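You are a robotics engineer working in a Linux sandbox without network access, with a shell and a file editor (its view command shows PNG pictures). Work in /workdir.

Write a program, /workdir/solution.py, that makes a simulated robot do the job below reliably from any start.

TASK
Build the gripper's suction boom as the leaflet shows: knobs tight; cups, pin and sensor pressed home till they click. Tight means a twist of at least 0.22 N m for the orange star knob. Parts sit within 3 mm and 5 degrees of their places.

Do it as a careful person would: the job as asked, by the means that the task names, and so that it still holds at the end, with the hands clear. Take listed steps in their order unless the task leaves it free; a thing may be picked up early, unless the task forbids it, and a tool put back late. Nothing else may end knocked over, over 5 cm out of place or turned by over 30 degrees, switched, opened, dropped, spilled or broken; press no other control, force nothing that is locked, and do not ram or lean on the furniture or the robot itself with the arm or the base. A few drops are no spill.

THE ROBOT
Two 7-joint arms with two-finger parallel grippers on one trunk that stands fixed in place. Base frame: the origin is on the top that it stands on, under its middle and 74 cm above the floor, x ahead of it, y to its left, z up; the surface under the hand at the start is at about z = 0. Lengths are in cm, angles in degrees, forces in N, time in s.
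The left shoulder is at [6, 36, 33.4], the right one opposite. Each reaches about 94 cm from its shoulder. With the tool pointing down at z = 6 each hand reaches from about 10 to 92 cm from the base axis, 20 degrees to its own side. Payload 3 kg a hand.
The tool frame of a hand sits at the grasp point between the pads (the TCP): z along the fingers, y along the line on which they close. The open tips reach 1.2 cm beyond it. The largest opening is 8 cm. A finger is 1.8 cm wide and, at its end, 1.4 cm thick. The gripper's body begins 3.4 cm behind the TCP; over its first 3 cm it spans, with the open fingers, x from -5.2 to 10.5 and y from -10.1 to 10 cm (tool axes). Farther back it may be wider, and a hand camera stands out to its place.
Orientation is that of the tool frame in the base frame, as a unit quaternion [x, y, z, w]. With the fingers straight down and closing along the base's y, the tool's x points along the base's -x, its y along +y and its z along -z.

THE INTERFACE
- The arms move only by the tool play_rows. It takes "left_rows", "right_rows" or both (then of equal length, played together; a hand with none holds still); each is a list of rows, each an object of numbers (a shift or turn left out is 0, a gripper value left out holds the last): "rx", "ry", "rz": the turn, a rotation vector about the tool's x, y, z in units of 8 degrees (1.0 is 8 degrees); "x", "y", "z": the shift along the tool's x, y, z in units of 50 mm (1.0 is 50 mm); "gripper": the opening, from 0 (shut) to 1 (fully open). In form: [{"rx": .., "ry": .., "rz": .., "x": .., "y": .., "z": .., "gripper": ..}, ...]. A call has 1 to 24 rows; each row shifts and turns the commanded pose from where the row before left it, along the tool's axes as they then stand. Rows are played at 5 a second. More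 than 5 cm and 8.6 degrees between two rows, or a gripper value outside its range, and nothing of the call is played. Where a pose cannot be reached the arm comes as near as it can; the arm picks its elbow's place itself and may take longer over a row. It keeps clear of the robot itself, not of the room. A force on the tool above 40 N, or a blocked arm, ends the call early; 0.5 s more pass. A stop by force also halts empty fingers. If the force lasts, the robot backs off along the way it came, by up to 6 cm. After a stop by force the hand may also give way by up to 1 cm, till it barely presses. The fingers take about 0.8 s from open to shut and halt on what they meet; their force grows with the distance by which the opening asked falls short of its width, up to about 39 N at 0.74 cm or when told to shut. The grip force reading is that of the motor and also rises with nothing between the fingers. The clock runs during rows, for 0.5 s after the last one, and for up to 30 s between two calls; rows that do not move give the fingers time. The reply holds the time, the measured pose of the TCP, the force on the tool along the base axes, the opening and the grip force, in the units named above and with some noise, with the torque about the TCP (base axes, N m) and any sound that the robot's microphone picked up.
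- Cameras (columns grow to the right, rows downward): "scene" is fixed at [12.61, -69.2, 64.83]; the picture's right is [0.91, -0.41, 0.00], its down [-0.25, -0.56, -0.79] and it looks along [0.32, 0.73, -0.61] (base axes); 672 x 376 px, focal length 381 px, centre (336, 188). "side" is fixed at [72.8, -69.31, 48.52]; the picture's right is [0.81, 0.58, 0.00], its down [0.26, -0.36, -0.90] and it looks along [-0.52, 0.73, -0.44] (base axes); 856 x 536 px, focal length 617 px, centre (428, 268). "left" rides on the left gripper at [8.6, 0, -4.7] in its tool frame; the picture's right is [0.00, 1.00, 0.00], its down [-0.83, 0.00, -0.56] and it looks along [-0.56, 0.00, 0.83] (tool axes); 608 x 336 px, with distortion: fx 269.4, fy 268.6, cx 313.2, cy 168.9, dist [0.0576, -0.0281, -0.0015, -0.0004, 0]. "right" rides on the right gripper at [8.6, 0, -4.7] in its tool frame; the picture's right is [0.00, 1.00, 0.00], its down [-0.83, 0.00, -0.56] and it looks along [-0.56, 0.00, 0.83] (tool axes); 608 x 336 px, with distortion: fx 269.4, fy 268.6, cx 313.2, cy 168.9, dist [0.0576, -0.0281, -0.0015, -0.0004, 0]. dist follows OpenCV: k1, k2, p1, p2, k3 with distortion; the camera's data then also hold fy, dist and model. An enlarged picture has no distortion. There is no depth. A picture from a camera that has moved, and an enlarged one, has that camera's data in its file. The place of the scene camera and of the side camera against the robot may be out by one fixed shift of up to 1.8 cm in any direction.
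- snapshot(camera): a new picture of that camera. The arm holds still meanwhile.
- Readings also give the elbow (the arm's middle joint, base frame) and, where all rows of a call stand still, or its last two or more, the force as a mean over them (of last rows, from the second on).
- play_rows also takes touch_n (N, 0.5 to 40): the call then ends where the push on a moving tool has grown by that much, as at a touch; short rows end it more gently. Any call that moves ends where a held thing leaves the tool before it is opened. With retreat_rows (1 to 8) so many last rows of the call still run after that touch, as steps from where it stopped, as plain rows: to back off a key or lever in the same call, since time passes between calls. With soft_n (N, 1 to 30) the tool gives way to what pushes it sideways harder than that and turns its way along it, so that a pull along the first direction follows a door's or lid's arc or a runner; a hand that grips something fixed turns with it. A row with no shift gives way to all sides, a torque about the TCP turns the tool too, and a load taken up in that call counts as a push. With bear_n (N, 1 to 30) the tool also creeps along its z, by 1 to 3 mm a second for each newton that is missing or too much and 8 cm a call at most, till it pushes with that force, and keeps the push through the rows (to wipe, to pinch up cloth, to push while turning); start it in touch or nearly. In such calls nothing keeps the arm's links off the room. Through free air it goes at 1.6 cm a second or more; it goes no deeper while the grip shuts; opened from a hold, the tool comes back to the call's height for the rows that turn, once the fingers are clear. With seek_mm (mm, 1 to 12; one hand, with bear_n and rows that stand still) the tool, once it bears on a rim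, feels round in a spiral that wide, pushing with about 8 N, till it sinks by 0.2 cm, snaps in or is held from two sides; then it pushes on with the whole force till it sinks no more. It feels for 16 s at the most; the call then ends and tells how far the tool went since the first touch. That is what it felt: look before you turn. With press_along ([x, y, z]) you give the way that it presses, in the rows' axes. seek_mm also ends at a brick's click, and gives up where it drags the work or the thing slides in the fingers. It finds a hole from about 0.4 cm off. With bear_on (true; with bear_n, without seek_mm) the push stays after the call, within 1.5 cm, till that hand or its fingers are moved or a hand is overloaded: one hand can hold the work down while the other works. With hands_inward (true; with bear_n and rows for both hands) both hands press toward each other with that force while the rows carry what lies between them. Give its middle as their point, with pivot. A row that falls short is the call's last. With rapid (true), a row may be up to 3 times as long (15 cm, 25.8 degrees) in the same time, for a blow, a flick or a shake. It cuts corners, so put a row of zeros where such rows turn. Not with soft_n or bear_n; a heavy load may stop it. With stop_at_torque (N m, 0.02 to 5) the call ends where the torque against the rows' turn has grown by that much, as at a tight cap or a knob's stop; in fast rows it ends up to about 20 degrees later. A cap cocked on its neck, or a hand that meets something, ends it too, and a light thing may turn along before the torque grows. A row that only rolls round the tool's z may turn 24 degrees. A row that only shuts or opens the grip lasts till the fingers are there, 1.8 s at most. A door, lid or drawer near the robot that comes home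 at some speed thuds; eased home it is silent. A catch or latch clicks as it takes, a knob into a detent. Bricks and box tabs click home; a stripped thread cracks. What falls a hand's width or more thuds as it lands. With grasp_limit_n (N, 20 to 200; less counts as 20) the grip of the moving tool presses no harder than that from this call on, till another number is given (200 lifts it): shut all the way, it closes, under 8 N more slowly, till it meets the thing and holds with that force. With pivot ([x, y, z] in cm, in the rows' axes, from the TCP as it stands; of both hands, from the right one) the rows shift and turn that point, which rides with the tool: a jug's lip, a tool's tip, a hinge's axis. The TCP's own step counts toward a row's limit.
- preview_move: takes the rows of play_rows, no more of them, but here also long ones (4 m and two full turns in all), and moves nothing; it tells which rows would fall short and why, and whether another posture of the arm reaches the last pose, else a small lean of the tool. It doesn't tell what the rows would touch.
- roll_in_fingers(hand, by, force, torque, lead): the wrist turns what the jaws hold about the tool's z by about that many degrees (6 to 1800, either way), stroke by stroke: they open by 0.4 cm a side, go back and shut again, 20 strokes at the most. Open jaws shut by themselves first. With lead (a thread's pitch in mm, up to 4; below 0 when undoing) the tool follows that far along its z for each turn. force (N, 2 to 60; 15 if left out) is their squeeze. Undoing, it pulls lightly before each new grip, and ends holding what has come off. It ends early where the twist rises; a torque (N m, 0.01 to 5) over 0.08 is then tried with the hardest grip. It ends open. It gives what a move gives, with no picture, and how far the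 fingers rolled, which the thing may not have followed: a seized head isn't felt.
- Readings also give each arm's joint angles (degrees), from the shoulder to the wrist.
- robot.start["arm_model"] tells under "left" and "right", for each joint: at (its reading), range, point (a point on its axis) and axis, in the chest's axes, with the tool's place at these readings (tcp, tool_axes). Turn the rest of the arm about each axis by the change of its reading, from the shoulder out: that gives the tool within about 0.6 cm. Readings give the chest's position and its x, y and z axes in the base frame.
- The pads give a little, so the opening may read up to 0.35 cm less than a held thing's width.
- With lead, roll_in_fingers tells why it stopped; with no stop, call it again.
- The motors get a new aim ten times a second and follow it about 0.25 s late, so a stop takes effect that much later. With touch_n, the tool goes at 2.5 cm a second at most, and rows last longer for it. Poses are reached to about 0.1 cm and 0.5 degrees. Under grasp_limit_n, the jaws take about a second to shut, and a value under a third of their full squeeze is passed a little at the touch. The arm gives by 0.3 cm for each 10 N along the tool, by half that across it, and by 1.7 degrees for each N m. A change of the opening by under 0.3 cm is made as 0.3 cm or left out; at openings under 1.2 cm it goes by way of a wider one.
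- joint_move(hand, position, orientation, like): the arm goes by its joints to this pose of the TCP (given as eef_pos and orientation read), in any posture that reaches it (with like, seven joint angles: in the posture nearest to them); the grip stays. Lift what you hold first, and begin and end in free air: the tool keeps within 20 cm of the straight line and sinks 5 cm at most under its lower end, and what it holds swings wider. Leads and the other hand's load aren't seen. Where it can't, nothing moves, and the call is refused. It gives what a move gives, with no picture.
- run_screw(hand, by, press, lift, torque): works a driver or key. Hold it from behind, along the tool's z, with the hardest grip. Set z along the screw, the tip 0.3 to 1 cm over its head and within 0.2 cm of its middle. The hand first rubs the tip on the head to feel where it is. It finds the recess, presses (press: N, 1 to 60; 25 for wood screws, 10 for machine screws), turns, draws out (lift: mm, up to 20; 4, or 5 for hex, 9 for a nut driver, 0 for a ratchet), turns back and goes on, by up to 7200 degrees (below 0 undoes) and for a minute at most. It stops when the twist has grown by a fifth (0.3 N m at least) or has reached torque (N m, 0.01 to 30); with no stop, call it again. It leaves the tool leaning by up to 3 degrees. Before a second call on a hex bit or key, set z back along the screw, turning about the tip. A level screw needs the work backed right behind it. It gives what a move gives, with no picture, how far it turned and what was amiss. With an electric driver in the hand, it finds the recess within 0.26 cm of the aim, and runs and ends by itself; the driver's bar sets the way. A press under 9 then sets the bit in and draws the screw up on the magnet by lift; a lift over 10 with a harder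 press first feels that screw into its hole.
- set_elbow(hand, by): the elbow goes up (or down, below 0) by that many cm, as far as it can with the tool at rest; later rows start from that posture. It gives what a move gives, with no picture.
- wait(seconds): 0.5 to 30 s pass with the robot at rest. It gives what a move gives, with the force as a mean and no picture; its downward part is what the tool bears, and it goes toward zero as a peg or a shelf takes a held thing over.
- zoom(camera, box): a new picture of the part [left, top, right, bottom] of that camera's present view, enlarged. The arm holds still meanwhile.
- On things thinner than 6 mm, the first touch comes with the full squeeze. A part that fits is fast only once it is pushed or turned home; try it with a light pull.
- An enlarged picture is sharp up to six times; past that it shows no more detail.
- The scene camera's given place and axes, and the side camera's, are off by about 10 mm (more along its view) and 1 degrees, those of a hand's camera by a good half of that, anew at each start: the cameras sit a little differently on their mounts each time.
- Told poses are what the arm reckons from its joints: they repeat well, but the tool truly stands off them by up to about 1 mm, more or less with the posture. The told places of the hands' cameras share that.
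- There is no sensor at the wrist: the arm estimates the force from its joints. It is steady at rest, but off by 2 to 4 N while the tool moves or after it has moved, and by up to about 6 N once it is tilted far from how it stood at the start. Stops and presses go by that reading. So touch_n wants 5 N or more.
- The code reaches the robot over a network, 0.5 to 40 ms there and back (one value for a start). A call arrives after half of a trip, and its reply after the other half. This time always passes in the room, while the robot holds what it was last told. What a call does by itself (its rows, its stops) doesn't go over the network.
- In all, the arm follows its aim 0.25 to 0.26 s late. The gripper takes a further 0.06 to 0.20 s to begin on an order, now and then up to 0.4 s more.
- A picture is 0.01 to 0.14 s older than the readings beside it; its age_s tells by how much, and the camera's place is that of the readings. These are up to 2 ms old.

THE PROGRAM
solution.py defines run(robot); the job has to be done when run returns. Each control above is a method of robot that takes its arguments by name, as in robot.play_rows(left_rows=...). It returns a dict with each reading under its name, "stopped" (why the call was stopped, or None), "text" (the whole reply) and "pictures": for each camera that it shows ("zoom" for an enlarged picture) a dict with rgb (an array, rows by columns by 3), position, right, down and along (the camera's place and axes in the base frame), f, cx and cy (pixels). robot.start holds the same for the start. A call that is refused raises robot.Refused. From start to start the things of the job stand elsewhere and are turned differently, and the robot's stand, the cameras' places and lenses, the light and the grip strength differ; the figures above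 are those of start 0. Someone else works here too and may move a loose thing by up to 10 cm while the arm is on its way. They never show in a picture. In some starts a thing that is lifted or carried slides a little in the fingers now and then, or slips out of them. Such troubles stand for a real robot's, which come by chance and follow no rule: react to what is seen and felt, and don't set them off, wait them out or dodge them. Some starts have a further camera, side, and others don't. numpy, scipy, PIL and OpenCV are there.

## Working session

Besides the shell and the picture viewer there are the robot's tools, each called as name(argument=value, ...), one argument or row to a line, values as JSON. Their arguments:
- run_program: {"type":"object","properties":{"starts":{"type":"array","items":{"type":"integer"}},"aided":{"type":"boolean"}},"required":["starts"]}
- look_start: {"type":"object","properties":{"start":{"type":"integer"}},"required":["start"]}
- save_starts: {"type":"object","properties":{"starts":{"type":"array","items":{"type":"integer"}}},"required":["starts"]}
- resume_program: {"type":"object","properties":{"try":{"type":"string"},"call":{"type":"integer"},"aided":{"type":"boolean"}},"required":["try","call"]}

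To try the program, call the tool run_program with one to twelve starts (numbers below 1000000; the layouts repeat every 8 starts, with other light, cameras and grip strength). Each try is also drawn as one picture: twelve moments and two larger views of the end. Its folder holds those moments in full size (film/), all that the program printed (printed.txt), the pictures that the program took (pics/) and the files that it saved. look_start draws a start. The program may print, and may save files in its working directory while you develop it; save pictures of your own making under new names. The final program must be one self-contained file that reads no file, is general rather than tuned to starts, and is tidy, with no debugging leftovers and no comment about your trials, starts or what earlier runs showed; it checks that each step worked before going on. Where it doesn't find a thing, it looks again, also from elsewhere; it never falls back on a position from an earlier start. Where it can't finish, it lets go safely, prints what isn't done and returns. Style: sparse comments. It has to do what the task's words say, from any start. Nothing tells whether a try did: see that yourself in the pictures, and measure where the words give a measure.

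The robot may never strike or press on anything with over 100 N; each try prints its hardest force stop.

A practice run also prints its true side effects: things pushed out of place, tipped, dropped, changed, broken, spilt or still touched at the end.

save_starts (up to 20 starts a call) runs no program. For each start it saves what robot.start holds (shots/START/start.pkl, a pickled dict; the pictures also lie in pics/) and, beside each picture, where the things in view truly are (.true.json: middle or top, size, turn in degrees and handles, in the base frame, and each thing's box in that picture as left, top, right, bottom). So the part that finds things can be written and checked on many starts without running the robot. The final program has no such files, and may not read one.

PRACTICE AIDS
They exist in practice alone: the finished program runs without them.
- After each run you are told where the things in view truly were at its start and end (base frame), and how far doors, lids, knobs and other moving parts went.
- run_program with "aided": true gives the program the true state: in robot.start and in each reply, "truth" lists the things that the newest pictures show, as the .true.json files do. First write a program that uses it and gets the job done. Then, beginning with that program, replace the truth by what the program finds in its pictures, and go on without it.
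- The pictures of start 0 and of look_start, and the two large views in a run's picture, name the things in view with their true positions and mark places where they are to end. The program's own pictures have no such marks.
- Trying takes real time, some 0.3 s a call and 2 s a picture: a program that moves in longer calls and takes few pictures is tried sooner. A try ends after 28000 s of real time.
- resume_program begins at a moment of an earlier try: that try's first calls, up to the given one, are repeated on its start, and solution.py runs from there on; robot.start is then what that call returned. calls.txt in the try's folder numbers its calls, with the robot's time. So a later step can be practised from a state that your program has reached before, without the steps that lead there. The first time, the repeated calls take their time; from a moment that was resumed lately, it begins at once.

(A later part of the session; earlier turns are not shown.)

```bash
cd /workdir; cat dev/p5_plan.py
```

```text
# ---------------------------------------------------------------- planning

# A part is gripped at (u, 0, z) of its frame, where it has that width, with the hand turned by spin and tilted about
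# the closing line. A skew lets the closing jaws swing the part round; stroke is the turn of one grip on a knob.
# A grip that is made up for a part as it lies has a hold instead: the tool's shift and turn in the part's frame.
Grasp = namedtuple('Grasp', 'u z width spin tilt skew stroke cost use roll hold', defaults=(0, None))
Plan = namedtuple('Plan', 'cost hand part grasp way seat final', defaults=(False,))
NO_PLAN = Plan(math.inf, *[None] * 5)
HANDLES = {'arm': [*((u, 0, 2.4) for u in (-1.7, 0, 1.7, 3.5, 5.2)), (0, 0, 0.3), (0, 0, 0.8), (5, 0, 4.4), (5, 0, 5.3)],
           'block': [*((1.7 * k, 0, 2.4) for k in range(-3, 4)), *((0, v, z) for v in (-1, 0, 1) for z in (0.3, 0.8))],
           **{kind: [(0, 0, z) for z in heights] for kind, heights in (
               ('knob', (0.2, 1.8, 2.4)), ('spring', (0.6, 1.65, 2.7)), ('cup', (0.6, 2.2, 2.7, 3.8)),
               ('sensor', (2.8, 4.4, 5.8, 7.0)), ('pin', (2.8, 4.4, 5.8, 7.0, 7.6, 8.1)))}}
ROUND = {'spring': (2.4, 1.95), 'cup': (2.5, 4.1), 'sensor': (5.9, 1.8), 'pin': (7.2, 1.4)}
HOVER = {'arm': 5.0, 'block': 5.0, 'knob': 3.0, 'spring': 5.8, 'cup': 2.6, 'sensor': 3.0, 'pin': 3.0}
APPROACH = 6.0
Sweep = namedtuple('Sweep', 'gain hand rod grasp poses outcome')
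BALL = 0.8
FINGER_BALLS = np.array([(0, y, z) for y in (-0.7, 0.7) for z in np.linspace(0.4, -1.6, 5)])
DETOUR = 1.0


@lru_cache(None)
def grasps(kind):
    """The grips on a part: those fit to mount it, those that only carry it, and fingertips that drag it."""
    result, spins = [], range(0, 360, 15)
    for tilt in (0, -12, 12, -24, 24, -35, 35, -45):
        if kind == 'block':
            result += [Grasp(u, 3.2 if abs(u) < 3 else 2.9, 3.6, spin, tilt, skew, 0, abs(u) / 8 + abs(skew) / 20, 'mount')
                       for u in np.linspace(-5.2, 5.2, 13).round(1) for spin in (0, 180) for skew in range(-48, 49, 8)
                       if abs(u) + abs(skew) / 19 < 5.3]
            result += [Grasp(u, 3.0, SHUT, spin, tilt, 0, 0, 3 + abs(u) / 4, 'drag', roll)
                       for u in (0, -1.9, 1.9) for spin in spins for roll in (0, -14, 14) if -30 < tilt <= 0]
        elif kind == 'knob':
            ways = [(2.8, 0, 0.5, 'carry'), (2.3, 0, 0, 'carry')]
            ways += [(2.3, stroke, cost + abs(tilt) / 10, 'mount') for stroke, cost in ((180, 0), (120, 0.4), (60, 1.4))
                     if abs(tilt) < 30]
            result += [Grasp(0, z, {0: 2.97, 10: 3.18, 20: 3.32}[abs(off)], spin + off, tilt, 0, stroke, cost + abs(off) / 15, use)
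                       for spin in spins[::4] for off in (0, -10, 10, -20, 20) for z, stroke, cost, use in ways]
        elif kind == 'arm':
            result += [Grasp(5, 5.0, 1.2, spin, tilt, 0, 0, 0, 'carry' if spin else 'mount') for spin in spins]
        else:
            result += [Grasp(0, *ROUND[kind], spin, tilt, 0, 0, 0, 'mount') for spin in spins]
    return result


def tool_at(point, spin, tilt, roll):
    return frame(*point, spin, -tilt) @ twist([0, 0, 0, roll, 0, 0]) @ DOWN


def fingertips(pose):
    """The tool pose that has the shut fingers' lowest corner where the pose has the TCP."""
    low_x, low_y = np.sign(pose[2, :2].round(3))
    return pose @ frame(0.9 * low_x, (1.4 + SHUT / 2) * low_y, -1.2)


def made_up(part, tool, width, cost, use):
    hold = np.r_[carried(inverse(part.pose), tool[:3, 3]), turn_between(part.pose, tool)]
    return Grasp(0, 0, width, 0, 0, 0, 0, cost, use, 0, tuple(hold))


def fallen_grasps(part):
    """The grips on a fallen part: square ones that can turn it, and others that scoop it up as it comes."""
    points = Thing(part.kind, part.pose).points(0.25)
    result = []
    for handle, spin, tilt, roll in product(HANDLES[part.kind], range(0, 360, 15),
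                                            (-54, -45, -40, -33, -24, -12, 0, 10, 18, 25, 32), (0, -14, 14)):
        pose = tool_at(carried(part.pose, handle), heading_of(part.pose) + spin, tilt, roll)
        line = np.abs(pose[:3, 1] @ part.pose[:3, :3])
        across = line[2] < 0.1 and (part.kind not in ('arm', 'block') or handle[2] > 3)
        square = not roll and (across or line.max() > 0.995)
        lowest = points[:, 2].min() + 0.22 + np.abs(pose[2, :3]) @ (0.9, 3.0, 1.2)
        for lift in (0, 0.45, 0.9) if square else (0, 0.6) if tilt in (-45, -24, 0, 18) else ():
            tool = shifted(pose, z=max(0, lowest - pose[2, 3]) + lift)
            x, y, z = carried(inverse(tool), points).T
            pad, heart = ((np.abs(x) < size) & (z < depth) & (z > -1) for size, depth in ((0.9, 1.2), (0.6, 0.6) if square else (0.9, 0.7)))
            if heart.sum() > 5 and 0.8 < np.ptp(y[pad]) < min(np.ptp(y[heart]) + 0.08, FULL_OPENING - 1.2):
                tool = tool @ frame(0, (y[pad].min() + y[pad].max()) / 2)
                slant = -tool[:3, 2] @ part.pose[:3, 2]
                cost = 2 * lift + 0.15 * math.dist(tool[:3, 3], part.middle()) + (0 if square else 3 + 3 * (1 - line.max()))
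                if square and part.kind in RODS and slant > 0.37 and handle[2] > 4:
                    result.append(made_up(part, tool, np.ptp(y[pad]), cost + 3 * (0.7 - slant), 'mount'))
                else:
                    result.append(made_up(part, tool, np.ptp(y[pad]), cost, 'carry' if square else 'scoop'))
    return result


@lru_cache(None)
def final_grasps(kind):
    """The grips that mount a part from the table."""
    return [grasp for grasp in (fallen_grasps(rests(kind)[0]) if kind in RODS else grasps(kind))
            if grasp.use == 'mount' and not grasp.skew]


@lru_cache(50000)
def held_at(grasp):
    if grasp.hold:
        return twist(grasp.hold)
    pose = tool_at((grasp.u, 0, grasp.z), grasp.spin, grasp.tilt, grasp.roll)
    return fingertips(pose) if grasp.use == 'drag' else pose


def swung(pose, grasp, share=1.0):
    """The part's pose once the jaws have swung it by that share of the skew."""
    return pose @ frame(grasp.u, yaw=share * grasp.skew) @ frame(-grasp.u) if grasp.skew else pose


def pick_pose(pose, grasp):
    return swung(pose, grasp) @ held_at(grasp)


def wide(kind, grasp, picking=False):
    """The opening with which the fingers go round the part."""
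    skew = math.radians(abs(grasp.skew)) * picking
    width = (grasp.width + 2 * math.sin(skew)) / math.cos(skew)
    return width if grasp.use == 'drag' else min(FULL_OPENING, width + {'cup': 2.2, 'knob': 1.2}.get(kind, 1.4))


def crowding(spare):
    return math.inf if spare < 0 else 2.5 * max(0.0, 0.8 - spare) + 15 * max(0.0, 0.2 - spare)


@lru_cache(None)
def alone(kind):
    return Obstacles([Thing(kind, frame(z=50))])


@lru_cache(None)
def slips_on(kind, grasp, way):
    """Whether the open hand, coming from that direction in the part's frame, keeps clear of the part itself."""
    poses = [shifted(pick_pose(frame(z=50), grasp), *np.multiply(way, d)) for d in (0, 1, 2, 4, 6)]
    if grasp.hold and alone(kind).room(poses[:1], grasp.width) < -0.3:
        return False
    return alone(kind).room(poses, wide(kind, grasp, True)) > -0.15


def pick_cost(hand, part, grasp, around):
    """The cost of taking the part with this grasp, and the direction in which the hand comes and goes."""
    pose, opening = pick_pose(part.pose, grasp), wide(part.kind, grasp, True)
    cost = crowding(hand.room(around, [pose], opening))
    if cost == math.inf:
        return cost, None
    seated = part.points()[:, 2].min() > 0.3
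    least = min(0.3, around.beside(part, [part.pose])) - 0.1
    if grasp.skew and around.beside(part, [swung(part.pose, grasp, k / 4) for k in range(1, 5)]) < least:
        return math.inf, None
    ways = [(0, UP)] + [(0.3, -pose[:3, 2])] * (lean(pose) > 5 and not seated)
    ways += [(1.5, levelled(pose)[:3, :3] @ (side, 0, 0.08)) for side in (-1, 1) if grasp.hold and not seated]
    for extra, way in ways:
        motions = [frame(*way * d) for d in (0.7, 1.5, 2.5, 4, APPROACH)]
        motions = np.array(motions + [shifted(motions[-1], z=z) for z in (3, 6)])
        total = max(cost, crowding(hand.room(around, motions @ pose, opening)))
        if total < math.inf and (seated or around.beside(part, motions @ swung(part.pose, grasp)) >= least):
            if grasp.use == 'drag' or slips_on(part.kind, grasp, tuple(np.round(way @ part.pose[:3, :3], 1))):
                return total + extra + hand.strain(motions[4] @ pose) / 2, way
    return math.inf, None


def place_poses(kind, grasp, seat, mounting):
    pose = seat @ held_at(grasp)
    poses = [shifted(pose, z=z) for z in (HOVER[kind] if mounting else 3.0, 1.5, 0)]
    return poses + [seat @ frame(yaw=-yaw) @ held_at(grasp) for yaw in range(15, grasp.stroke * mounting + 1, 15)]


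def place_cost(hand, kind, grasp, seat, around):
    """The cost of mounting a part on the seat with this grasp, and the seat turned as suits the hand best."""
    options = []
    for turn in (0,) if SYMMETRY.get(kind) == 360 else range(0, 360, 15):
        turned = seat @ frame(yaw=turn)
        poses = place_poses(kind, grasp, turned, True)
        options.append((max(hand.strain(pose) for pose in poses), turned, poses))
    best = (math.inf, seat)
    for strain, turned, poses in sorted(options, key=lambda option: option[0]):
        if strain >= best[0]:
            break
        cost = strain + 0.4 * crowding(hand.room(around, poses, wide(kind, grasp)) + 0.1)
        if cost < best[0]:
            best = (cost, turned)
    return best


def turnings(part, grasp):
    """Poses over the origin in which the grasp can leave a fallen part, with their costs and the turns still needed."""
    hold, options = held_at(grasp), []
    tools = [part.pose @ hold] if grasp.use == 'scoop' else [tool_at((0, 0, 0), 0, tilt, 0) for tilt in range(-66, 33, 3)]
    for tool in tools:
        held = Thing(part.kind, tool @ inverse(hold))
        off, turns, rest = nearest_rest(held)
        if off < (45 if turns else {'block': 32, 'arm': 26}.get(part.kind, 20)) or grasp.use == 'scoop':
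            options.append((15 * turns + off / (20 if turns else 8) + lean(tool) / 30, turns, held, rest))
    for cost, turns, held, rest in sorted(options, key=lambda option: option[0]):
        pose = grounded(held.moved(frame(yaw=-heading_of(rest.pose)))).pose
        if alone(part.kind).room([pose @ hold], wide(part.kind, grasp)) > 0.05:
            yield cost, turns, pose


def anywhere(hand, grasp):
    return 0, frame()


def plans(hands, part, around, placing, choice, final=False):
    """Ways to take the part and set it down, the cheapest first; placing(hand, grasp) rates the latter."""
    options = []
    for grasp in choice:
        pose = pick_pose(part.pose, grasp)
        if pose[2, 2] < -0.55:
            options += [(hand.strain(pose) + lean(pose) / 30 + grasp.cost, hand, grasp, None) for hand in hands]
    queue = [(option[0], k, *option[1:]) for k, option in enumerate(options)]
    heapq.heapify(queue)
    while queue and queue[0][0] < math.inf:
        cost, k, hand, grasp, plan = heapq.heappop(queue)
        if plan:
            yield plan
            continue
        extra, way = pick_cost(hand, part, grasp, around)
        if extra < math.inf:
            alike = grasp._replace(skew=0, cost=0, spin=grasp.spin * (SYMMETRY.get(part.kind) == 360))
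            more, seat = placing(hand, alike)
            if more < math.inf:
                plan = Plan(cost + extra + more, hand, part, grasp, way, seat @ frame(yaw=alike.spin - grasp.spin), final)
                heapq.heappush(queue, (plan.cost, k, hand, grasp, plan))


class Planner:
    """Plans how a part gets onto a seat: at once, or by way of a better spot on the table."""

    def __init__(self, hands, world, part, seat, later=None):
        self.hands, self.boom, self.part = hands, world.boom, part
        self.around = world.around(part)
        self.later = later or self.around
        self.choice = grasps(part.kind) if upright(part) else fallen_grasps(part)
        self.mounting = lru_cache(None)(lambda hand, grasp: place_cost(hand, part.kind, grasp, seat, self.later))
        self.turnings = lru_cache(None)(lambda grasp: list(islice(turnings(part, grasp), 2)))

    def direct(self, hands):
        part = self.part
        sure = upright(part) or self.around.beside(part, [part.pose]) > 0.6 and nearest_rest(part)[0] < 1
        return plans(hands, part, self.later, self.mounting, [grasp for grasp in self.choice if grasp.use == 'mount' and sure], True)

    def onward(self, pose, detour=math.inf):
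        """The cost of getting the part from the pose to the seat, with a further detour at that cost if need be."""
        def placing(hand, grasp):
            cost, seat = self.mounting(hand, grasp)
            return min(cost, detour), seat

        return DETOUR + next(plans(self.hands, self.part.at(pose), self.later, placing, final_grasps(self.part.kind)), NO_PLAN).cost

    def freedom(self, places):
        """How far each of the places on the table is from any other thing."""
        things = list({*self.around.things, *self.later.things})
        return distance(things, places[:, None] * (1, 1, 0) + np.outer((1, 4, 7, 10), UP), 20.0).min(1)

    @cached_property
    def places(self):
        """Free places on the table with the cost of going there; a fallen part needs more room."""
        part, standing = self.part, upright(self.part)
        grid = np.mgrid[-18:21:2, -34:41:2, 0:1] if standing else np.mgrid[-18:27:2, -48:47:2, 0:1]
        grid = carried(self.boom.pose, grid.reshape(3, -1).T)
        free = self.freedom(grid) - 1 - np.abs(rests(part.kind)[0].points()[:, :2]).max()
        away = np.linalg.norm(grid - part.pose[:3, 3], axis=1)
        costs = np.where((free > 1.5) & (away > 2), away / 20 + 0.4 * np.maximum(0, (5 if standing else 11) - free), math.inf)
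        chosen = []
        for k in np.argsort(costs)[:np.isfinite(costs).sum()]:
            if len(chosen) < (8 if standing else 18) and all(math.dist(grid[k], place) > (6 if standing else 9) for _, place in chosen):
                chosen.append((costs[k], grid[k]))
        return chosen

    @cached_property
    def spots(self):
        """Frames on the table for the part as it is wanted, and the cost of getting there and on to the seat."""
        part, result = self.part, []
        ready = rests(part.kind)[0].pose if part.kind in RODS else frame()
        for (cost, place), turn in product(self.places, range(0, 360, 30)):
            if turn == 0 or part.kind in LONG:
                onward = self.onward(frame(*place, turn) @ ready, math.inf if upright(part) else 25.0)
            result.append((cost + onward, frame(*place, turn)))
        return sorted(result, key=lambda spot: spot[0])

    @cached_property
    def stopovers(self):
        """Frames on the table for the part as it lies, and the cost of getting there and of turning it then."""
        lying = grounded(self.part.moved(frame(yaw=-heading_of(self.part.pose))))
        turning = [grasp for grasp in self.choice if grasp.use == 'carry'
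                   and any(turns < nearest_rest(lying)[1] for _, turns, _ in self.turnings(grasp))]
        return [(cost + min(14, next(plans(self.hands, lying.moved(frame(*place, turn)), self.around, anywhere, turning), NO_PLAN).cost), frame(*place, turn))
                for (cost, place), turn in product(self.places, range(0, 360, 30))]

    @cached_property
    def slides(self):
        """Poses to which the part can be dragged, and the cost of getting there and on to the seat."""
        part, result = self.part, []
        least = min(0.4, self.around.beside(part, [part.pose])) - 0.1
        for length, heading in product((1.5, 3, 4.5, 6, 8), range(0, 360, 20)):
            goal = shifted(part.pose, *carried(frame(yaw=heading_of(part.pose) + heading), (length, 0, 0)))
            if self.around.beside(part, between(part.pose, goal, 0.7)) >= least:
                result.append((length / 8 + self.onward(goal, 5.0), goal))
        return sorted(result, key=lambda spot: spot[0])

    def goals(self, grasp):
        if grasp.use == 'drag':
            return self.slides
        if not grasp.hold:
            return [] if self.part.kind in RODS else self.spots
        return sorted(((cost + more, spot @ pose) for more, turns, pose in self.turnings(grasp)
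                       for cost, spot in (self.stopovers if turns and self.part.kind not in RODS else self.spots)),
                      key=lambda goal: goal[0])

    def placing(self, hand, grasp):
        best = (math.inf, None)
        for cost, goal in self.goals(grasp):
            if cost >= best[0]:
                break
            if grasp.use == 'drag':
                poses = [pose @ held_at(grasp) for pose in (*between(self.part.pose, goal, 1.5), shifted(goal, z=3))]
            else:
                poses = place_poses(self.part.kind, grasp, goal, False)
                poses += [poses[-1] @ frame(z=-5)] * bool(grasp.hold)
            cost += max(map(hand.strain, poses))
            if cost < best[0]:
                cost += crowding(hand.room(self.around, poses, wide(self.part.kind, grasp)))
            if cost < best[0]:
                best = (cost, goal)
        return best

    def indirect(self, hands):
        return plans(hands, self.part, self.around, lru_cache(None)(self.placing), self.choice)


def shoved(part, balls, strokes):
    """The part's poses at each step while each set of balls goes through its stroke; it stays where they would ride over it."""
    middle = part.middle()
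    inertia = ((part.points() - middle)[:, :2] ** 2).sum(1).mean()
    poses, sound, result = np.tile(frame(*middle), (len(balls), 1, 1)), True, []
    for share in np.linspace(0, 1, 31):
        local = (balls + share * strokes[:, None] - poses[:, None, :3, 3]) @ poses[:, :3, :3]
        nearest = local[np.arange(len(local)), distance([part], local + middle, 1.0).argmin(1)]
        here, *beside = distance([part], nearest + middle + 0.05 * np.eye(4, 3, -1)[:, None], 1.0)
        push = (here - beside).T / 0.05
        sound &= (here > BALL) | (push[:, 2] > -0.62)
        lever = np.cross(nearest, push)[:, 2] / inertia
        amount = sound * np.maximum(0, BALL - here) / (1 + lever ** 2 * inertia)
        motions = np.tile(np.eye(4), (len(balls), 1, 1))
        motions[:, :3, :3] = Rotation.from_rotvec(np.outer(amount * lever, UP)).as_matrix()
        motions[:, :2, 3] = amount[:, None] * push[:, :2]
        poses = poses @ motions
        result.append(poses @ frame(*-middle) @ part.pose)
    return np.array(result)


def sweeps(hands, world, part, rod=None, grasp=None):
    """Strokes that push the part into the open, with the rod in that grasp or else with the shut fingers; the best first."""
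    everything, others, rng = world.around(rod), world.around(rod, part), np.random.default_rng()
    held = [Thing(rod.kind, inverse(held_at(grasp)))] if rod else []
    opening = grasp.width if rod else SHUT
    balls = carried(held[0].pose, np.outer(np.linspace(0.7, 6.1, 10), UP)) if rod else FINGER_BALLS
    solid = np.vstack([thing.points(1.0) for thing in (*fingers(np.eye(4), opening), Thing('', np.eye(4), BODY), *held)])

    def free(hand, around, poses):
        return (max(map(hand.strain, poses)) < 8 and hand.room(around, poses, opening) > 0.1
                and all(around.spare(thing.pieces, poses @ thing.pose, 0.2) > 0.2 for thing in held))

    def openness(poses):
        """How far the part lies out from the boom and from other things, and how much headroom there is beside it."""
        ends = np.array(bounds(part.pieces)) * ((1, 0, 0) if part.kind in ('arm', 'block') else UP)
        points = np.linspace(*ends, 3) @ poses[..., :3, :3].swapaxes(-1, -2) + poses[..., None, :3, 3]
        u, v, _ = np.moveaxis(carried(inverse(world.boom.pose), points), -1, 0)
        aside = np.minimum(np.abs(u), 13)
        porch = np.stack([np.sign(u) * np.maximum(aside, 9), v, 0 * v + 7.6], -1)[..., 1, :]
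        room = distance(others.things, np.array([points[..., 1, :] * (1, 1, 0) + UP, carried(world.boom.pose, porch)]), 7.0)
        reach = np.min([np.linalg.norm(points[..., 1, :2] - hand.shoulder[:2], axis=-1) for hand in world.hands], 0)
        return (aside.max(-1) + aside[..., 1] + room.sum(0) + np.minimum(reach, 24)) / 3

    @lru_cache(None)
    def way_in(k):
        hand, start = starts[k]
        for way in (UP, -start[:3, 2], *((start @ thing.pose)[:3, 2] for thing in held), *levelled(start)[:3, :1].T * [[1], [-1]]):
            way = [shifted(start, *way * d) for d in range(1, 9)]
            if free(hand, everything, np.array(way + [shifted(way[-1], z=z) for z in (2, 4, 6, 9)])):
                return way[-1]
        return None

    starts = []
    for spot in rng.choice(part.points(), 12000) + rng.normal(0, 1.8, (12000, 3)):
        start = tool_at((0, 0, 0), rng.uniform(0, 360), rng.uniform(-54, 32), rng.normal(0, 8))
        lowest = min(carried(start, balls), key=lambda ball: ball[2])
        start = shifted(start, *(spot - lowest)[:2], 0.55 - carried(start, solid)[:, 2].min())
        hand = min(hands, key=lambda hand: hand.strain(start))
        if len(starts) < 600 and free(hand, everything, start[None]):
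            starts.append((hand, start))
    ways = list(product(range(len(starts)), carried(frame(), [frame(yaw=yaw)[:3, 0] * 9 for yaw in range(0, 360, 20)])))
    if not ways:
        return
    outcomes = np.array([shoved(part, np.array([carried(starts[k][1], balls) + np.cross(stroke, UP) * miss for k, stroke in ways]),
                                np.array([stroke for _, stroke in ways]))[::5] for miss in (-0.025, 0.025)])
    gains = openness(outcomes).min(0) - openness(part.pose)
    for length, n in np.argwhere(gains > 0.4)[np.argsort(-gains[gains > 0.4], kind='stable')]:
        (hand, start), end = starts[ways[n][0]], shifted(starts[ways[n][0]][1], *ways[n][1] * length / 6)
        if way_in(ways[n][0]) is not None and free(hand, others, end[None]) and free(hand, others, np.array(between(start, end, 1.0))):
            if others.beside(part, outcomes[0, 1:length + 1, n]) > min(0.2, others.beside(part, [part.pose])) - 0.1:
                yield Sweep(gains[length, n], hand, rod, grasp, (way_in(ways[n][0]), start, end), outcomes[0, length, n])


def way_out(hand, around):
    """The nearby pose toward which the hand has most room."""
    ends = [shifted(hand.aim, *way * 4) for way in (-hand.aim[:3, 2], *np.eye(3), *-np.eye(3)[:2])]
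    return max(ends, key=lambda end: sum(min(1, hand.room(around, [pose], hand.opening)) for pose in between(hand.aim, end, 0.5)))


def route(hand, goal, around, opening):
    """Poses by which the hand and its load get to the goal clear of the things, low down if that can be; or None."""
    start, load = hand.aim, hand.load
    rng = np.random.default_rng(0)

    def spare(poses):
        least = hand.room(around, poses, opening)
        return min(least, around.spare(load.pieces, np.array(poses) @ inverse(start) @ load.pose)) if load else least

    floors = [(end, min(spare([end]), 0.3) - 0.1) for end in (start, goal)]

    def margin(pose):
        return min(1.2, *(floor + 0.25 * max(math.dist(pose[:2, 3], end[:2, 3]), np.linalg.norm(turn_between(pose, end)) / 8)
                          for end, floor in floors))

    def clear(a, b):
        poses = through([a, *hand.arc(a, b)], 1.5)
        chunks = [poses[first:first + 2] for first in range(0, len(poses), 2)]
        return (max(map(hand.strain, poses[:-1]), default=0) < math.inf
                and all(spare(some) >= min(map(margin, some)) for some in chunks[::2] + chunks[1::2]))

    def stations(end, scatter):
        """Poses near one end through which the way may lead, with their costs."""
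        for lift in (0, 3, 6, 10, 15, 22):
            for _ in range(8 if scatter else 1):
                change = scatter * rng.normal(size=6) * rng.integers(2, size=6)
                place = hand.polar(end) + change * (4, 7, 0, 25, 10, 10)
                place[2] = max(start[2, 3], goal[2, 3]) + lift
                while place[0] < 40 and hand.strain(hand.from_polar(*place)) > 2 and (scatter or lift):
                    place[0] += 2
                station = hand.from_polar(*place)
                if hand.strain(station) < math.inf and clear(*((end, station) if end is start else (station, end))):
                    if not scatter or end is goal or hand.reaches(hand.arc(start, station)):
                        yield lift + np.abs(change).sum() + hand.strain(station), station

    def ways():
        yield [start, goal]
        for scatter in (0, 1, 2):
            pairs = product(list(stations(start, scatter)), list(stations(goal, scatter)))
            for (_, a), (_, b) in sorted(pairs, key=lambda pair: pair[0][0] + pair[1][0])[:150]:
                yield [start, a, b, goal]

    previews = 0
    for way in ways():
        if clear(*way[len(way) // 2 - 1:][:2]):
            poses = [pose for a, b in zip(way, way[1:]) if not np.allclose(a, b, atol=0.01) for pose in hand.arc(a, b)] or [goal]
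            if hand.reaches(poses):
                return poses
            previews += 1
            if previews > 25:
                break
    log('NO ROUTE', previews, dump((hand.side, start, goal, load, around.things, opening)))
    return None
```

```bash
cd /workdir; sed -n 1,360p dev/p6_job.py
```

```text
# ---------------------------------------------------------------- the job

# Height above its seat at which a part is clear of what takes it, and at which it is due to stop.
ENTRY = {'arm': (2.0, 0.0), 'block': (2.0, 0.0), 'knob': (0.8, 0.65), 'spring': (4.3, 0.0), 'cup': (0.9, 0.1),
         'sensor': (1.1, 0.1), 'pin': (1.1, 0.1)}
# A knob goes down by FEED for each degree, and has about THREAD degrees to go.
FEED, THREAD, FIRST_TURN = 0.125 / 360, 1900, 24
SURVEY = ((28, 42, -34), (42, 42, -25), (44, 8, -20), (28, 8, -34))
# Views of the boom for the calibration: distance, turn of the hand against its heading, and its tilt.
SIGHTS = ((30, 0, -34), (18, 0, -34), (22, 0, -5), (20, -60, -20), (26, -110, -34), (18, -150, -15), (20, 70, -25))
# The leaflet's steps: a part, its stud counted from the orange end, and its place on the boom or on that stud's saddle.
Step = namedtuple('Step', 'kind stud place')
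STEPS = [*(Step('arm', n, (0, STUDS[n - 1], 5.2, 180 * (n == 3))) for n in (1, 3, 4)), Step('block', 2, (0, STUDS[1], 5.2)),
         *(Step('knob', n, (0, 0, 3)) for n in (1, 2, 3, 4)), *(Step('spring', n, (5, 0, 3)) for n in (1, 3, 4)),
         *(Step('cup', n, (5, 0, 6.4)) for n in (1, 3, 4)), Step('sensor', 2, (5, 0, 1.9)), Step('pin', 2, (-5, 0, 1.9))]
SADDLES = {step.stud: step for step in STEPS[:4]}


class Job:
    def __init__(self, robot):
        self.hands = [Hand(robot, 'left'), Hand(robot, 'right')]
        self.world, self.refused = World(self.hands), robot.Refused
        self.busy = list(self.hands)
        self.mounted, self.measured = {}, None
        self.failed, self.doubts, self.remarks = [], [], []
        self.tidied, self.unfound = Counter(), 0

    # moving about

    def travel(self, hand, goal, opening=None):
        self.clear_for(hand)
        self.move(hand, goal, opening)

    def move(self, hand, goal, opening=None, retries=2):
        around, fence = self.world.around(), self.world.fence.pose[1, 3]
        if hand.bumped:
            hand.feel(way_out(hand, around), 0.5, 15)
        hand.raise_elbow()
        poses = route(hand, goal, around, max(opening or 0, hand.opening))
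        if poses is None:
            raise Trouble(f'no free way for the {hand.side} hand')
        stride = 6 if not hand.load and fence - hand.shoulder[1] < 27 else len(poses)
        try:
            for first in range(0, len(poses), stride):
                hand.raise_elbow(3 if hand.reading('elbow')[1] > fence - 21 else 10)
                hand.go(poses[first:first + stride], step=3.0 if hand.load else 4.0, opening=opening, rest=2)
        except OutOfReach:
            if not retries:
                raise
            hand.raise_elbow(1)
            self.move(hand, goal, opening, retries - 1)

    def clear_for(self, hand):
        for other in self.busy:
            if other is not hand:
                self.park(other)
        self.busy = [hand]

    def park(self, hand):
        self.move(hand, hand.from_polar(30, 0, 62))

    def look_at(self, hands, point, fault, spans=(21, 27, 34)):
        """Aims one of the hands' cameras at the point and gives that hand; fault(hand, pose, sight line) rates a view."""
        options = []
        for hand, span, tilt, yaw in product(hands, spans, (-48, -34, -20, -5, 10, 22), range(0, 360, 15)):
            pose = hand.viewing(point, span, yaw, tilt)
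            cost = hand.strain(pose) + (span - spans[0]) / 6 + 0.7 * (hand not in self.busy)
            if cost < math.inf:
                line = frame(yaw=yaw, pitch=-tilt - CAMERA_TILT)[:3, 2]
                options.append((cost + fault(hand, pose, tuple(line)), hand, pose))
        tries, around = Counter(), self.world.around()
        for _, hand, pose in sorted(options, key=lambda option: option[0]):
            if tries[hand] < 8 and hand.room(around, [pose], hand.opening) > 1.2:
                tries[hand] += 1
                with suppress(Trouble):
                    self.travel(hand, pose)
                    return hand
        raise Trouble('no hand finds a place to look from')

    def look_down(self, hand, point, near=None, hidden=lambda line: 0):
        """Brings the camera over the point, with the hand turned much as in the pose near."""
        roll = hand.polar(hand.aim if near is None else near)[3]
        self.look_at([hand], point, lambda _, pose, line: (
            angle(line, UP) / 10 + abs(hand.polar(pose)[3] - roll) / 100 + 8 * hidden(line)))

    def hiding(self, thing):
        """A function that tells what share of the thing is hidden along a sight line."""
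        points, others = thing.points(1.0)[::3], self.world.things(thing)
        rays = np.arange(0.5, 14, 0.5)[:, None]
        return lru_cache(None)(lambda line: (distance(others, points[:, None] + rays * line, 0.0).min(1) < -0.1).mean())

    # finding things

    def overview(self, shift=0.0):
        pictures = []
        for hand in self.hands:
            for x, y, tilt in SURVEY:
                self.travel(hand, hand.viewing((x + shift, (y + 2 * shift) * hand.outward, 0), 44, 5 * shift, tilt), FULL_OPENING)
                pictures.append(hand.picture())
        return pictures

    def calibrate(self, hand, pictures):
        boom = self.world.boom
        pictures = [picture for picture in pictures if picture.hand is hand]
        middle = carried(boom.pose, (0, 0, 7))
        heading = hand.polar(frame(*middle) @ DOWN)[1]
        for span, turn, tilt in SIGHTS:
            try:
                self.travel(hand, hand.viewing(middle, span, heading + turn * hand.outward, tilt))
            except Trouble:
                continue
            pictures.append(hand.picture([Thing('boom', boom.pose, (box(-2, 2, -9, 9, 7, 7),))]))
        matched = calibrate(hand, pictures, boom)
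        log('CAL', hand.side, matched, (inverse(hand.told_mount) @ hand.mount)[:3, 3], turn_between(hand.told_mount, hand.mount), xyy(boom.pose))
        if matched < 25:
            raise Trouble(f'the {hand.side} camera could not be calibrated')

    def survey(self):
        world, pictures = self.world, []
        for shift in (0, -4, 4):
            pictures += self.overview(shift)
            if not world.boom:
                world.find_boom(pictures)
            if world.boom and not world.leaflet:
                world.find_leaflet(pictures)
            if world.leaflet:
                break
        else:
            raise Trouble('the boom or the leaflet was not found')
        for hand in reversed(self.hands):
            self.calibrate(hand, pictures)
        world.find_rack(pictures)
        world.find_standing(pictures)
        cups = [cup.at(cup.pose) for cup in world.loose if cup.kind == 'cup']
        world.fixed += [Thing('strip', shifted(cup.pose, z=-0.8)) for cup in cups]
        world.homes += cups

    def glance(self, hand, point):
        self.look_at([hand], point, lambda _, pose, line: angle(line, UP) / 10, (34, 28, 42))
        return [hand.picture()]

    def side_views(self):
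        """Pictures that show what is under the boom and under the parts on it."""
        boom, pictures = self.world.boom.pose, []
        for side, v in product((-1, 1), (-15, 0, 15)):
            wanted = boom[:3, :3] @ (0.83 * side, 0, 0.56)
            with suppress(Trouble):
                hand = self.look_at(self.hands, carried(boom, (side, v, 1)), lambda _, pose, line: angle(line, wanted) / 4)
                pictures.append(hand.picture())
        return pictures

    def doubt(self, thing):
        """Takes the thing off the lists until it has been identified anew."""
        for things in (self.world.loose, self.world.fitted):
            if thing in things:
                things.remove(thing)
        self.doubts.append(thing)

    def identify(self, lead):
        """Looks at the lead from two directions, and enters the part if it is there."""
        world, hidden, pictures = self.world, self.hiding(lead), []

        def fault(hand, pose, line):
            alike = sum(max(0, 30 - angle(line, -picture.camera[:3, 2])) for picture in pictures)
            return 8 * hidden(line) + angle(line, UP) / 25 + alike / 7

        world.phantoms.append(lead)
        with suppress(Trouble):
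            for _ in range(2):
                pictures.append(self.look_at(self.hands, lead.middle(), fault).picture([lead], 2.5))
        world.phantoms.remove(lead)
        if pictures:
            part, result = world.recognise(lead, pictures)
            check_truth(part, pictures[-1])
            if convincing(part.kind, result) and world.is_new(part):
                self.enter(part)

    def enter(self, part):
        step = self.step_at(part)
        slipped_on = step and part.kind in ('arm', 'block', 'spring') and gap(part.pose, self.seat(step)) < 0.4
        if step in self.mounted or slipped_on:
            self.mounted[step] = part
        (self.world.fitted if step in self.mounted else self.world.loose).append(part)
        log('ENTER', part.kind, part.middle(), step, step in self.mounted)

    def stuck(self):
        """Whether no part for the next step is known."""
        return any(all(thing.kind != step.kind for thing in self.world.loose) for step in self.open_steps()[:1])

    def lacking(self):
        return len(self.world.missing()) > self.unfound or self.stuck()

    def search(self):
        """Looks for the parts that are not accounted for: where they were last, then farther afield."""
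        world, hand = self.world, self.busy[-1]
        last = (self.doubts[0].middle() if self.doubts else hand.aim[:3, 3]) * (1, 1, 0)
        with suppress(Trouble):
            self.move(hand, shifted(hand.aim, z=max(0, 24 - hand.aim[2, 3])))
        world.phantoms = [Thing(step.kind, self.seat(step)) for step in self.open_steps()
                          if step.kind in world.missing() and self.host(step)]
        try:
            while self.doubts:
                self.identify(self.doubts.pop())
            for look in (lambda: self.glance(hand, last), self.overview, self.side_views,
                         lambda: self.overview(-4), lambda: self.overview(4)):
                if self.lacking():
                    with suppress(Trouble):
                        self.follow_up(look())
        finally:
            world.phantoms = []
        self.unfound = len(world.missing())

    def follow_up(self, pictures):
        world = self.world
        for picture in pictures:
            world.forget_gone(picture)
        if not world.rack:
            world.find_rack(pictures)
        for kind in dict.fromkeys(world.missing()):
            for lead in world.leads(kind, pictures)[:3 + world.missing().count(kind) + 3 * (kind in RODS)]:
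                if kind in world.missing() and world.is_new(lead):
                    self.identify(lead)

    def examine(self, hand, thing, near=None):
        """Measures the thing's pose from above."""
        world = self.world
        if upright(thing):
            self.look_down(hand, carried(thing.pose, (thing.pieces[0].u, 0, thing.pieces[0].z1)), near)
        else:
            self.look_down(hand, thing.middle(), near, self.hiding(thing))
        if thing in world.loose and world.forget_gone(hand.picture()):
            raise Trouble('something has been moved')
        picture = hand.picture([thing])
        guesses = variants(thing) if thing in world.loose else [[thing.at(thing.pose)]]
        (found,), result = best_fit(guesses, [picture], world.things(thing), on_table(0.4, yaw_spread(thing, 6)))
        log('EXAMINE', thing.kind, xyy(thing.pose), '->', xyy(found.pose), np.round(result[1:], 2))
        check_truth(found, picture)
        if not convincing(thing.kind, result, 0.75):
            self.doubt(thing)
            raise Trouble(f'the {thing.kind} is not where it was')
        thing.pose = found.pose
        return picture

    def host(self, step):
        """What the step's part goes onto, if that is in its place."""
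        if step in SADDLES.values():
            return self.world.boom
        saddle = self.mounted.get(SADDLES[step.stud])
        return saddle if saddle in self.world.fitted else None

    def seat(self, step):
        return (self.host(step).pose if self.host(step) else self.seat(SADDLES[step.stud])) @ frame(*step.place)

    def step_at(self, part):
        """The open step at whose seat the part stands, if there is one."""
        for step in self.open_steps():
            if step.kind == part.kind and self.host(step) and part.pose[2, 2] > 0.99:
                x, y, z = carried(inverse(self.seat(step)), part.pose[:3, 3])
                turned = step in SADDLES.values() and angle(part.pose[:3, 0], self.seat(step)[:3, 0]) > 8
                if math.hypot(x, y) < 0.6 and abs(z) < 1.5 and not turned:
                    return step
        return None

    def measure(self, hand, step):
        """Measures the step's seat with the hand that is to work there."""
        host = self.host(step)
        if self.measured == (hand, step):
            return
        if host is self.world.boom:
            self.look_down(hand, carried(self.seat(step), (0, 0, 1.8)))
            v = step.place[1]
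            picture = hand.picture([Thing('boom', host.pose, (box(-2, 2, v - 6, v + 6, 7, 7),))])
            result = fit([host], [picture], self.world.things(host), on_table(0.1, 0))
            log('BOOM', xyy(host.pose), result.motion[:3, 3], np.round(result[1:], 2))
            if result.edge > 0.2:
                move([host], result.motion)
        else:
            self.examine(hand, host)
        self.measured = (hand, step)

    # choosing what to do

    def first_reachable(self, offers):
        """The first of the plans that the arm can follow and that is unlike those that failed, or None."""
        def fresh(plan):
            pose = pick_pose(plan.part.pose, plan.grasp)
            return not any(hand is plan.hand and gap(pose, other) < 1 and np.linalg.norm(turn_between(pose, other)) < 20
                           for hand, other in self.failed)

        for plan in islice(filter(fresh, offers), 60):
            hand, grasp = plan.hand, plan.grasp
            self.clear_for(hand)
            pose = pick_pose(plan.part.pose, grasp)
            above = shifted(pose, *plan.way * APPROACH)
            if grasp.use == 'drag':
                rest = [pose @ held_at(grasp) for pose in (*between(plan.part.pose, plan.seat, 3), shifted(plan.seat, z=APPROACH))]
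            else:
                down = place_poses(plan.part.kind, grasp, plan.seat, plan.final)
                rest = [above, *hand.arc(above, down[0])[::-2][::-1], *down[2:]]
            if hand.reaches([*hand.arc(hand.aim, above)[::-2][::-1], pose, *rest]):
                return plan
        self.failed.clear()
        return None

    def offers(self, parts, seat, detours):
        """Plans for any of the parts, the cheapest first; each detour that was made makes another one dearer."""
        planners = [Planner(self.hands, self.world, part, seat) for part in parts]

        def merged(method):
            return heapq.merge(*(islice(method(planner, self.hands), 40) for planner in planners), key=lambda plan: plan.cost)

        direct = list(merged(Planner.direct))
        easy = [plan for plan in direct if plan.cost < 4.5 + 2 * detours][:20]
        yield from easy
        yield from heapq.merge(direct[len(easy):], merged(Planner.indirect),
                               key=lambda plan: plan.cost + 3 * detours * (plan.grasp.use == 'drag'))

    # handling parts

    def approach(self, plan, replan):
        """Measures the part, plans anew, and brings the open hand close to it."""
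        hand, part, world = plan.hand, plan.part, self.world
        above = self.examine(hand, part, pick_pose(part.pose, plan.grasp))
        plan = self.first_reachable(replan())
        if not plan:
            raise Trouble(f'the {hand.side} hand cannot get at the {part.kind}')
        log('PLAN', part.kind, hand.side, 'mount' if plan.final else 'stage', round(plan.cost, 2), np.array(plan.grasp[:8]), plan.grasp.use, np.array(plan.grasp.hold or plan.grasp.roll), 'lean %.0f %.0f' % (lean(pick_pose(part.pose, plan.grasp)), lean(plan.seat @ held_at(plan.grasp))), plan.way, xyy(plan.seat))
        self.failed.append((hand, pick_pose(part.pose, plan.grasp)))
        self.travel(hand, shifted(pick_pose(part.pose, plan.grasp), *plan.way * APPROACH), wide(part.kind, plan.grasp, True))
        close = hand.picture([part])
        last = fit([part], [close], world.things(part), on_table(0.15, yaw_spread(part, 2)))
        log('LAST', last.motion[:2, 3] + (last.motion[:2, :2] - np.eye(2)) @ part.pose[:2, 3], np.round(last[1:], 2))
        check_truth(part.at(last.motion @ part.pose), close)
        if last.length > 3 and last.colour < (0.45 if last.edge < 0.13 else 0.25):
            self.doubt(part)
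            raise Trouble(f'the {part.kind} has been moved')
        move([part], fit([part], [above, close], world.things(part), on_table(0.1, yaw_spread(part, 1))).motion)
        hand.go([shifted(pick_pose(part.pose, plan.grasp), *plan.way * APPROACH)], rest=0)
        return plan

    def drag(self, plan):
        hand, part, tips = plan.hand, plan.part, held_at(plan.grasp)
        if not hand.feel(shifted(part.pose @ tips, z=0.25), 0.4, 8):
            hand.play([hand.aim] * 10, rest=0, bear_n=9, bear_on=True)
            hand.aim = part.pose @ tips
            hand.play(between(hand.aim, plan.seat @ tips, 0.15), bear_n=9, bear_on=True)
            hand.aim = hand.pose
            part.pose = shifted(part.pose, *(hand.aim - part.pose @ tips)[:2, 3])
        hand.go([shifted(hand.aim, z=APPROACH)], step=1.0)
        self.examine(hand, part)

    def take(self, plan):
        hand, part, grasp = plan.hand, plan.part, plan.grasp
        start = hand.aim
        blocked = hand.feel(pick_pose(part.pose, grasp), 0.5, 8)
        if not blocked:
            hand.play([hand.aim], rest=1)
            hand.grip(0, grasp_limit_n=200)
        if blocked or hand.opening < 0.6 or abs(hand.opening - grasp.width) > (0.4 if plan.final or not grasp.hold else 9):
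```

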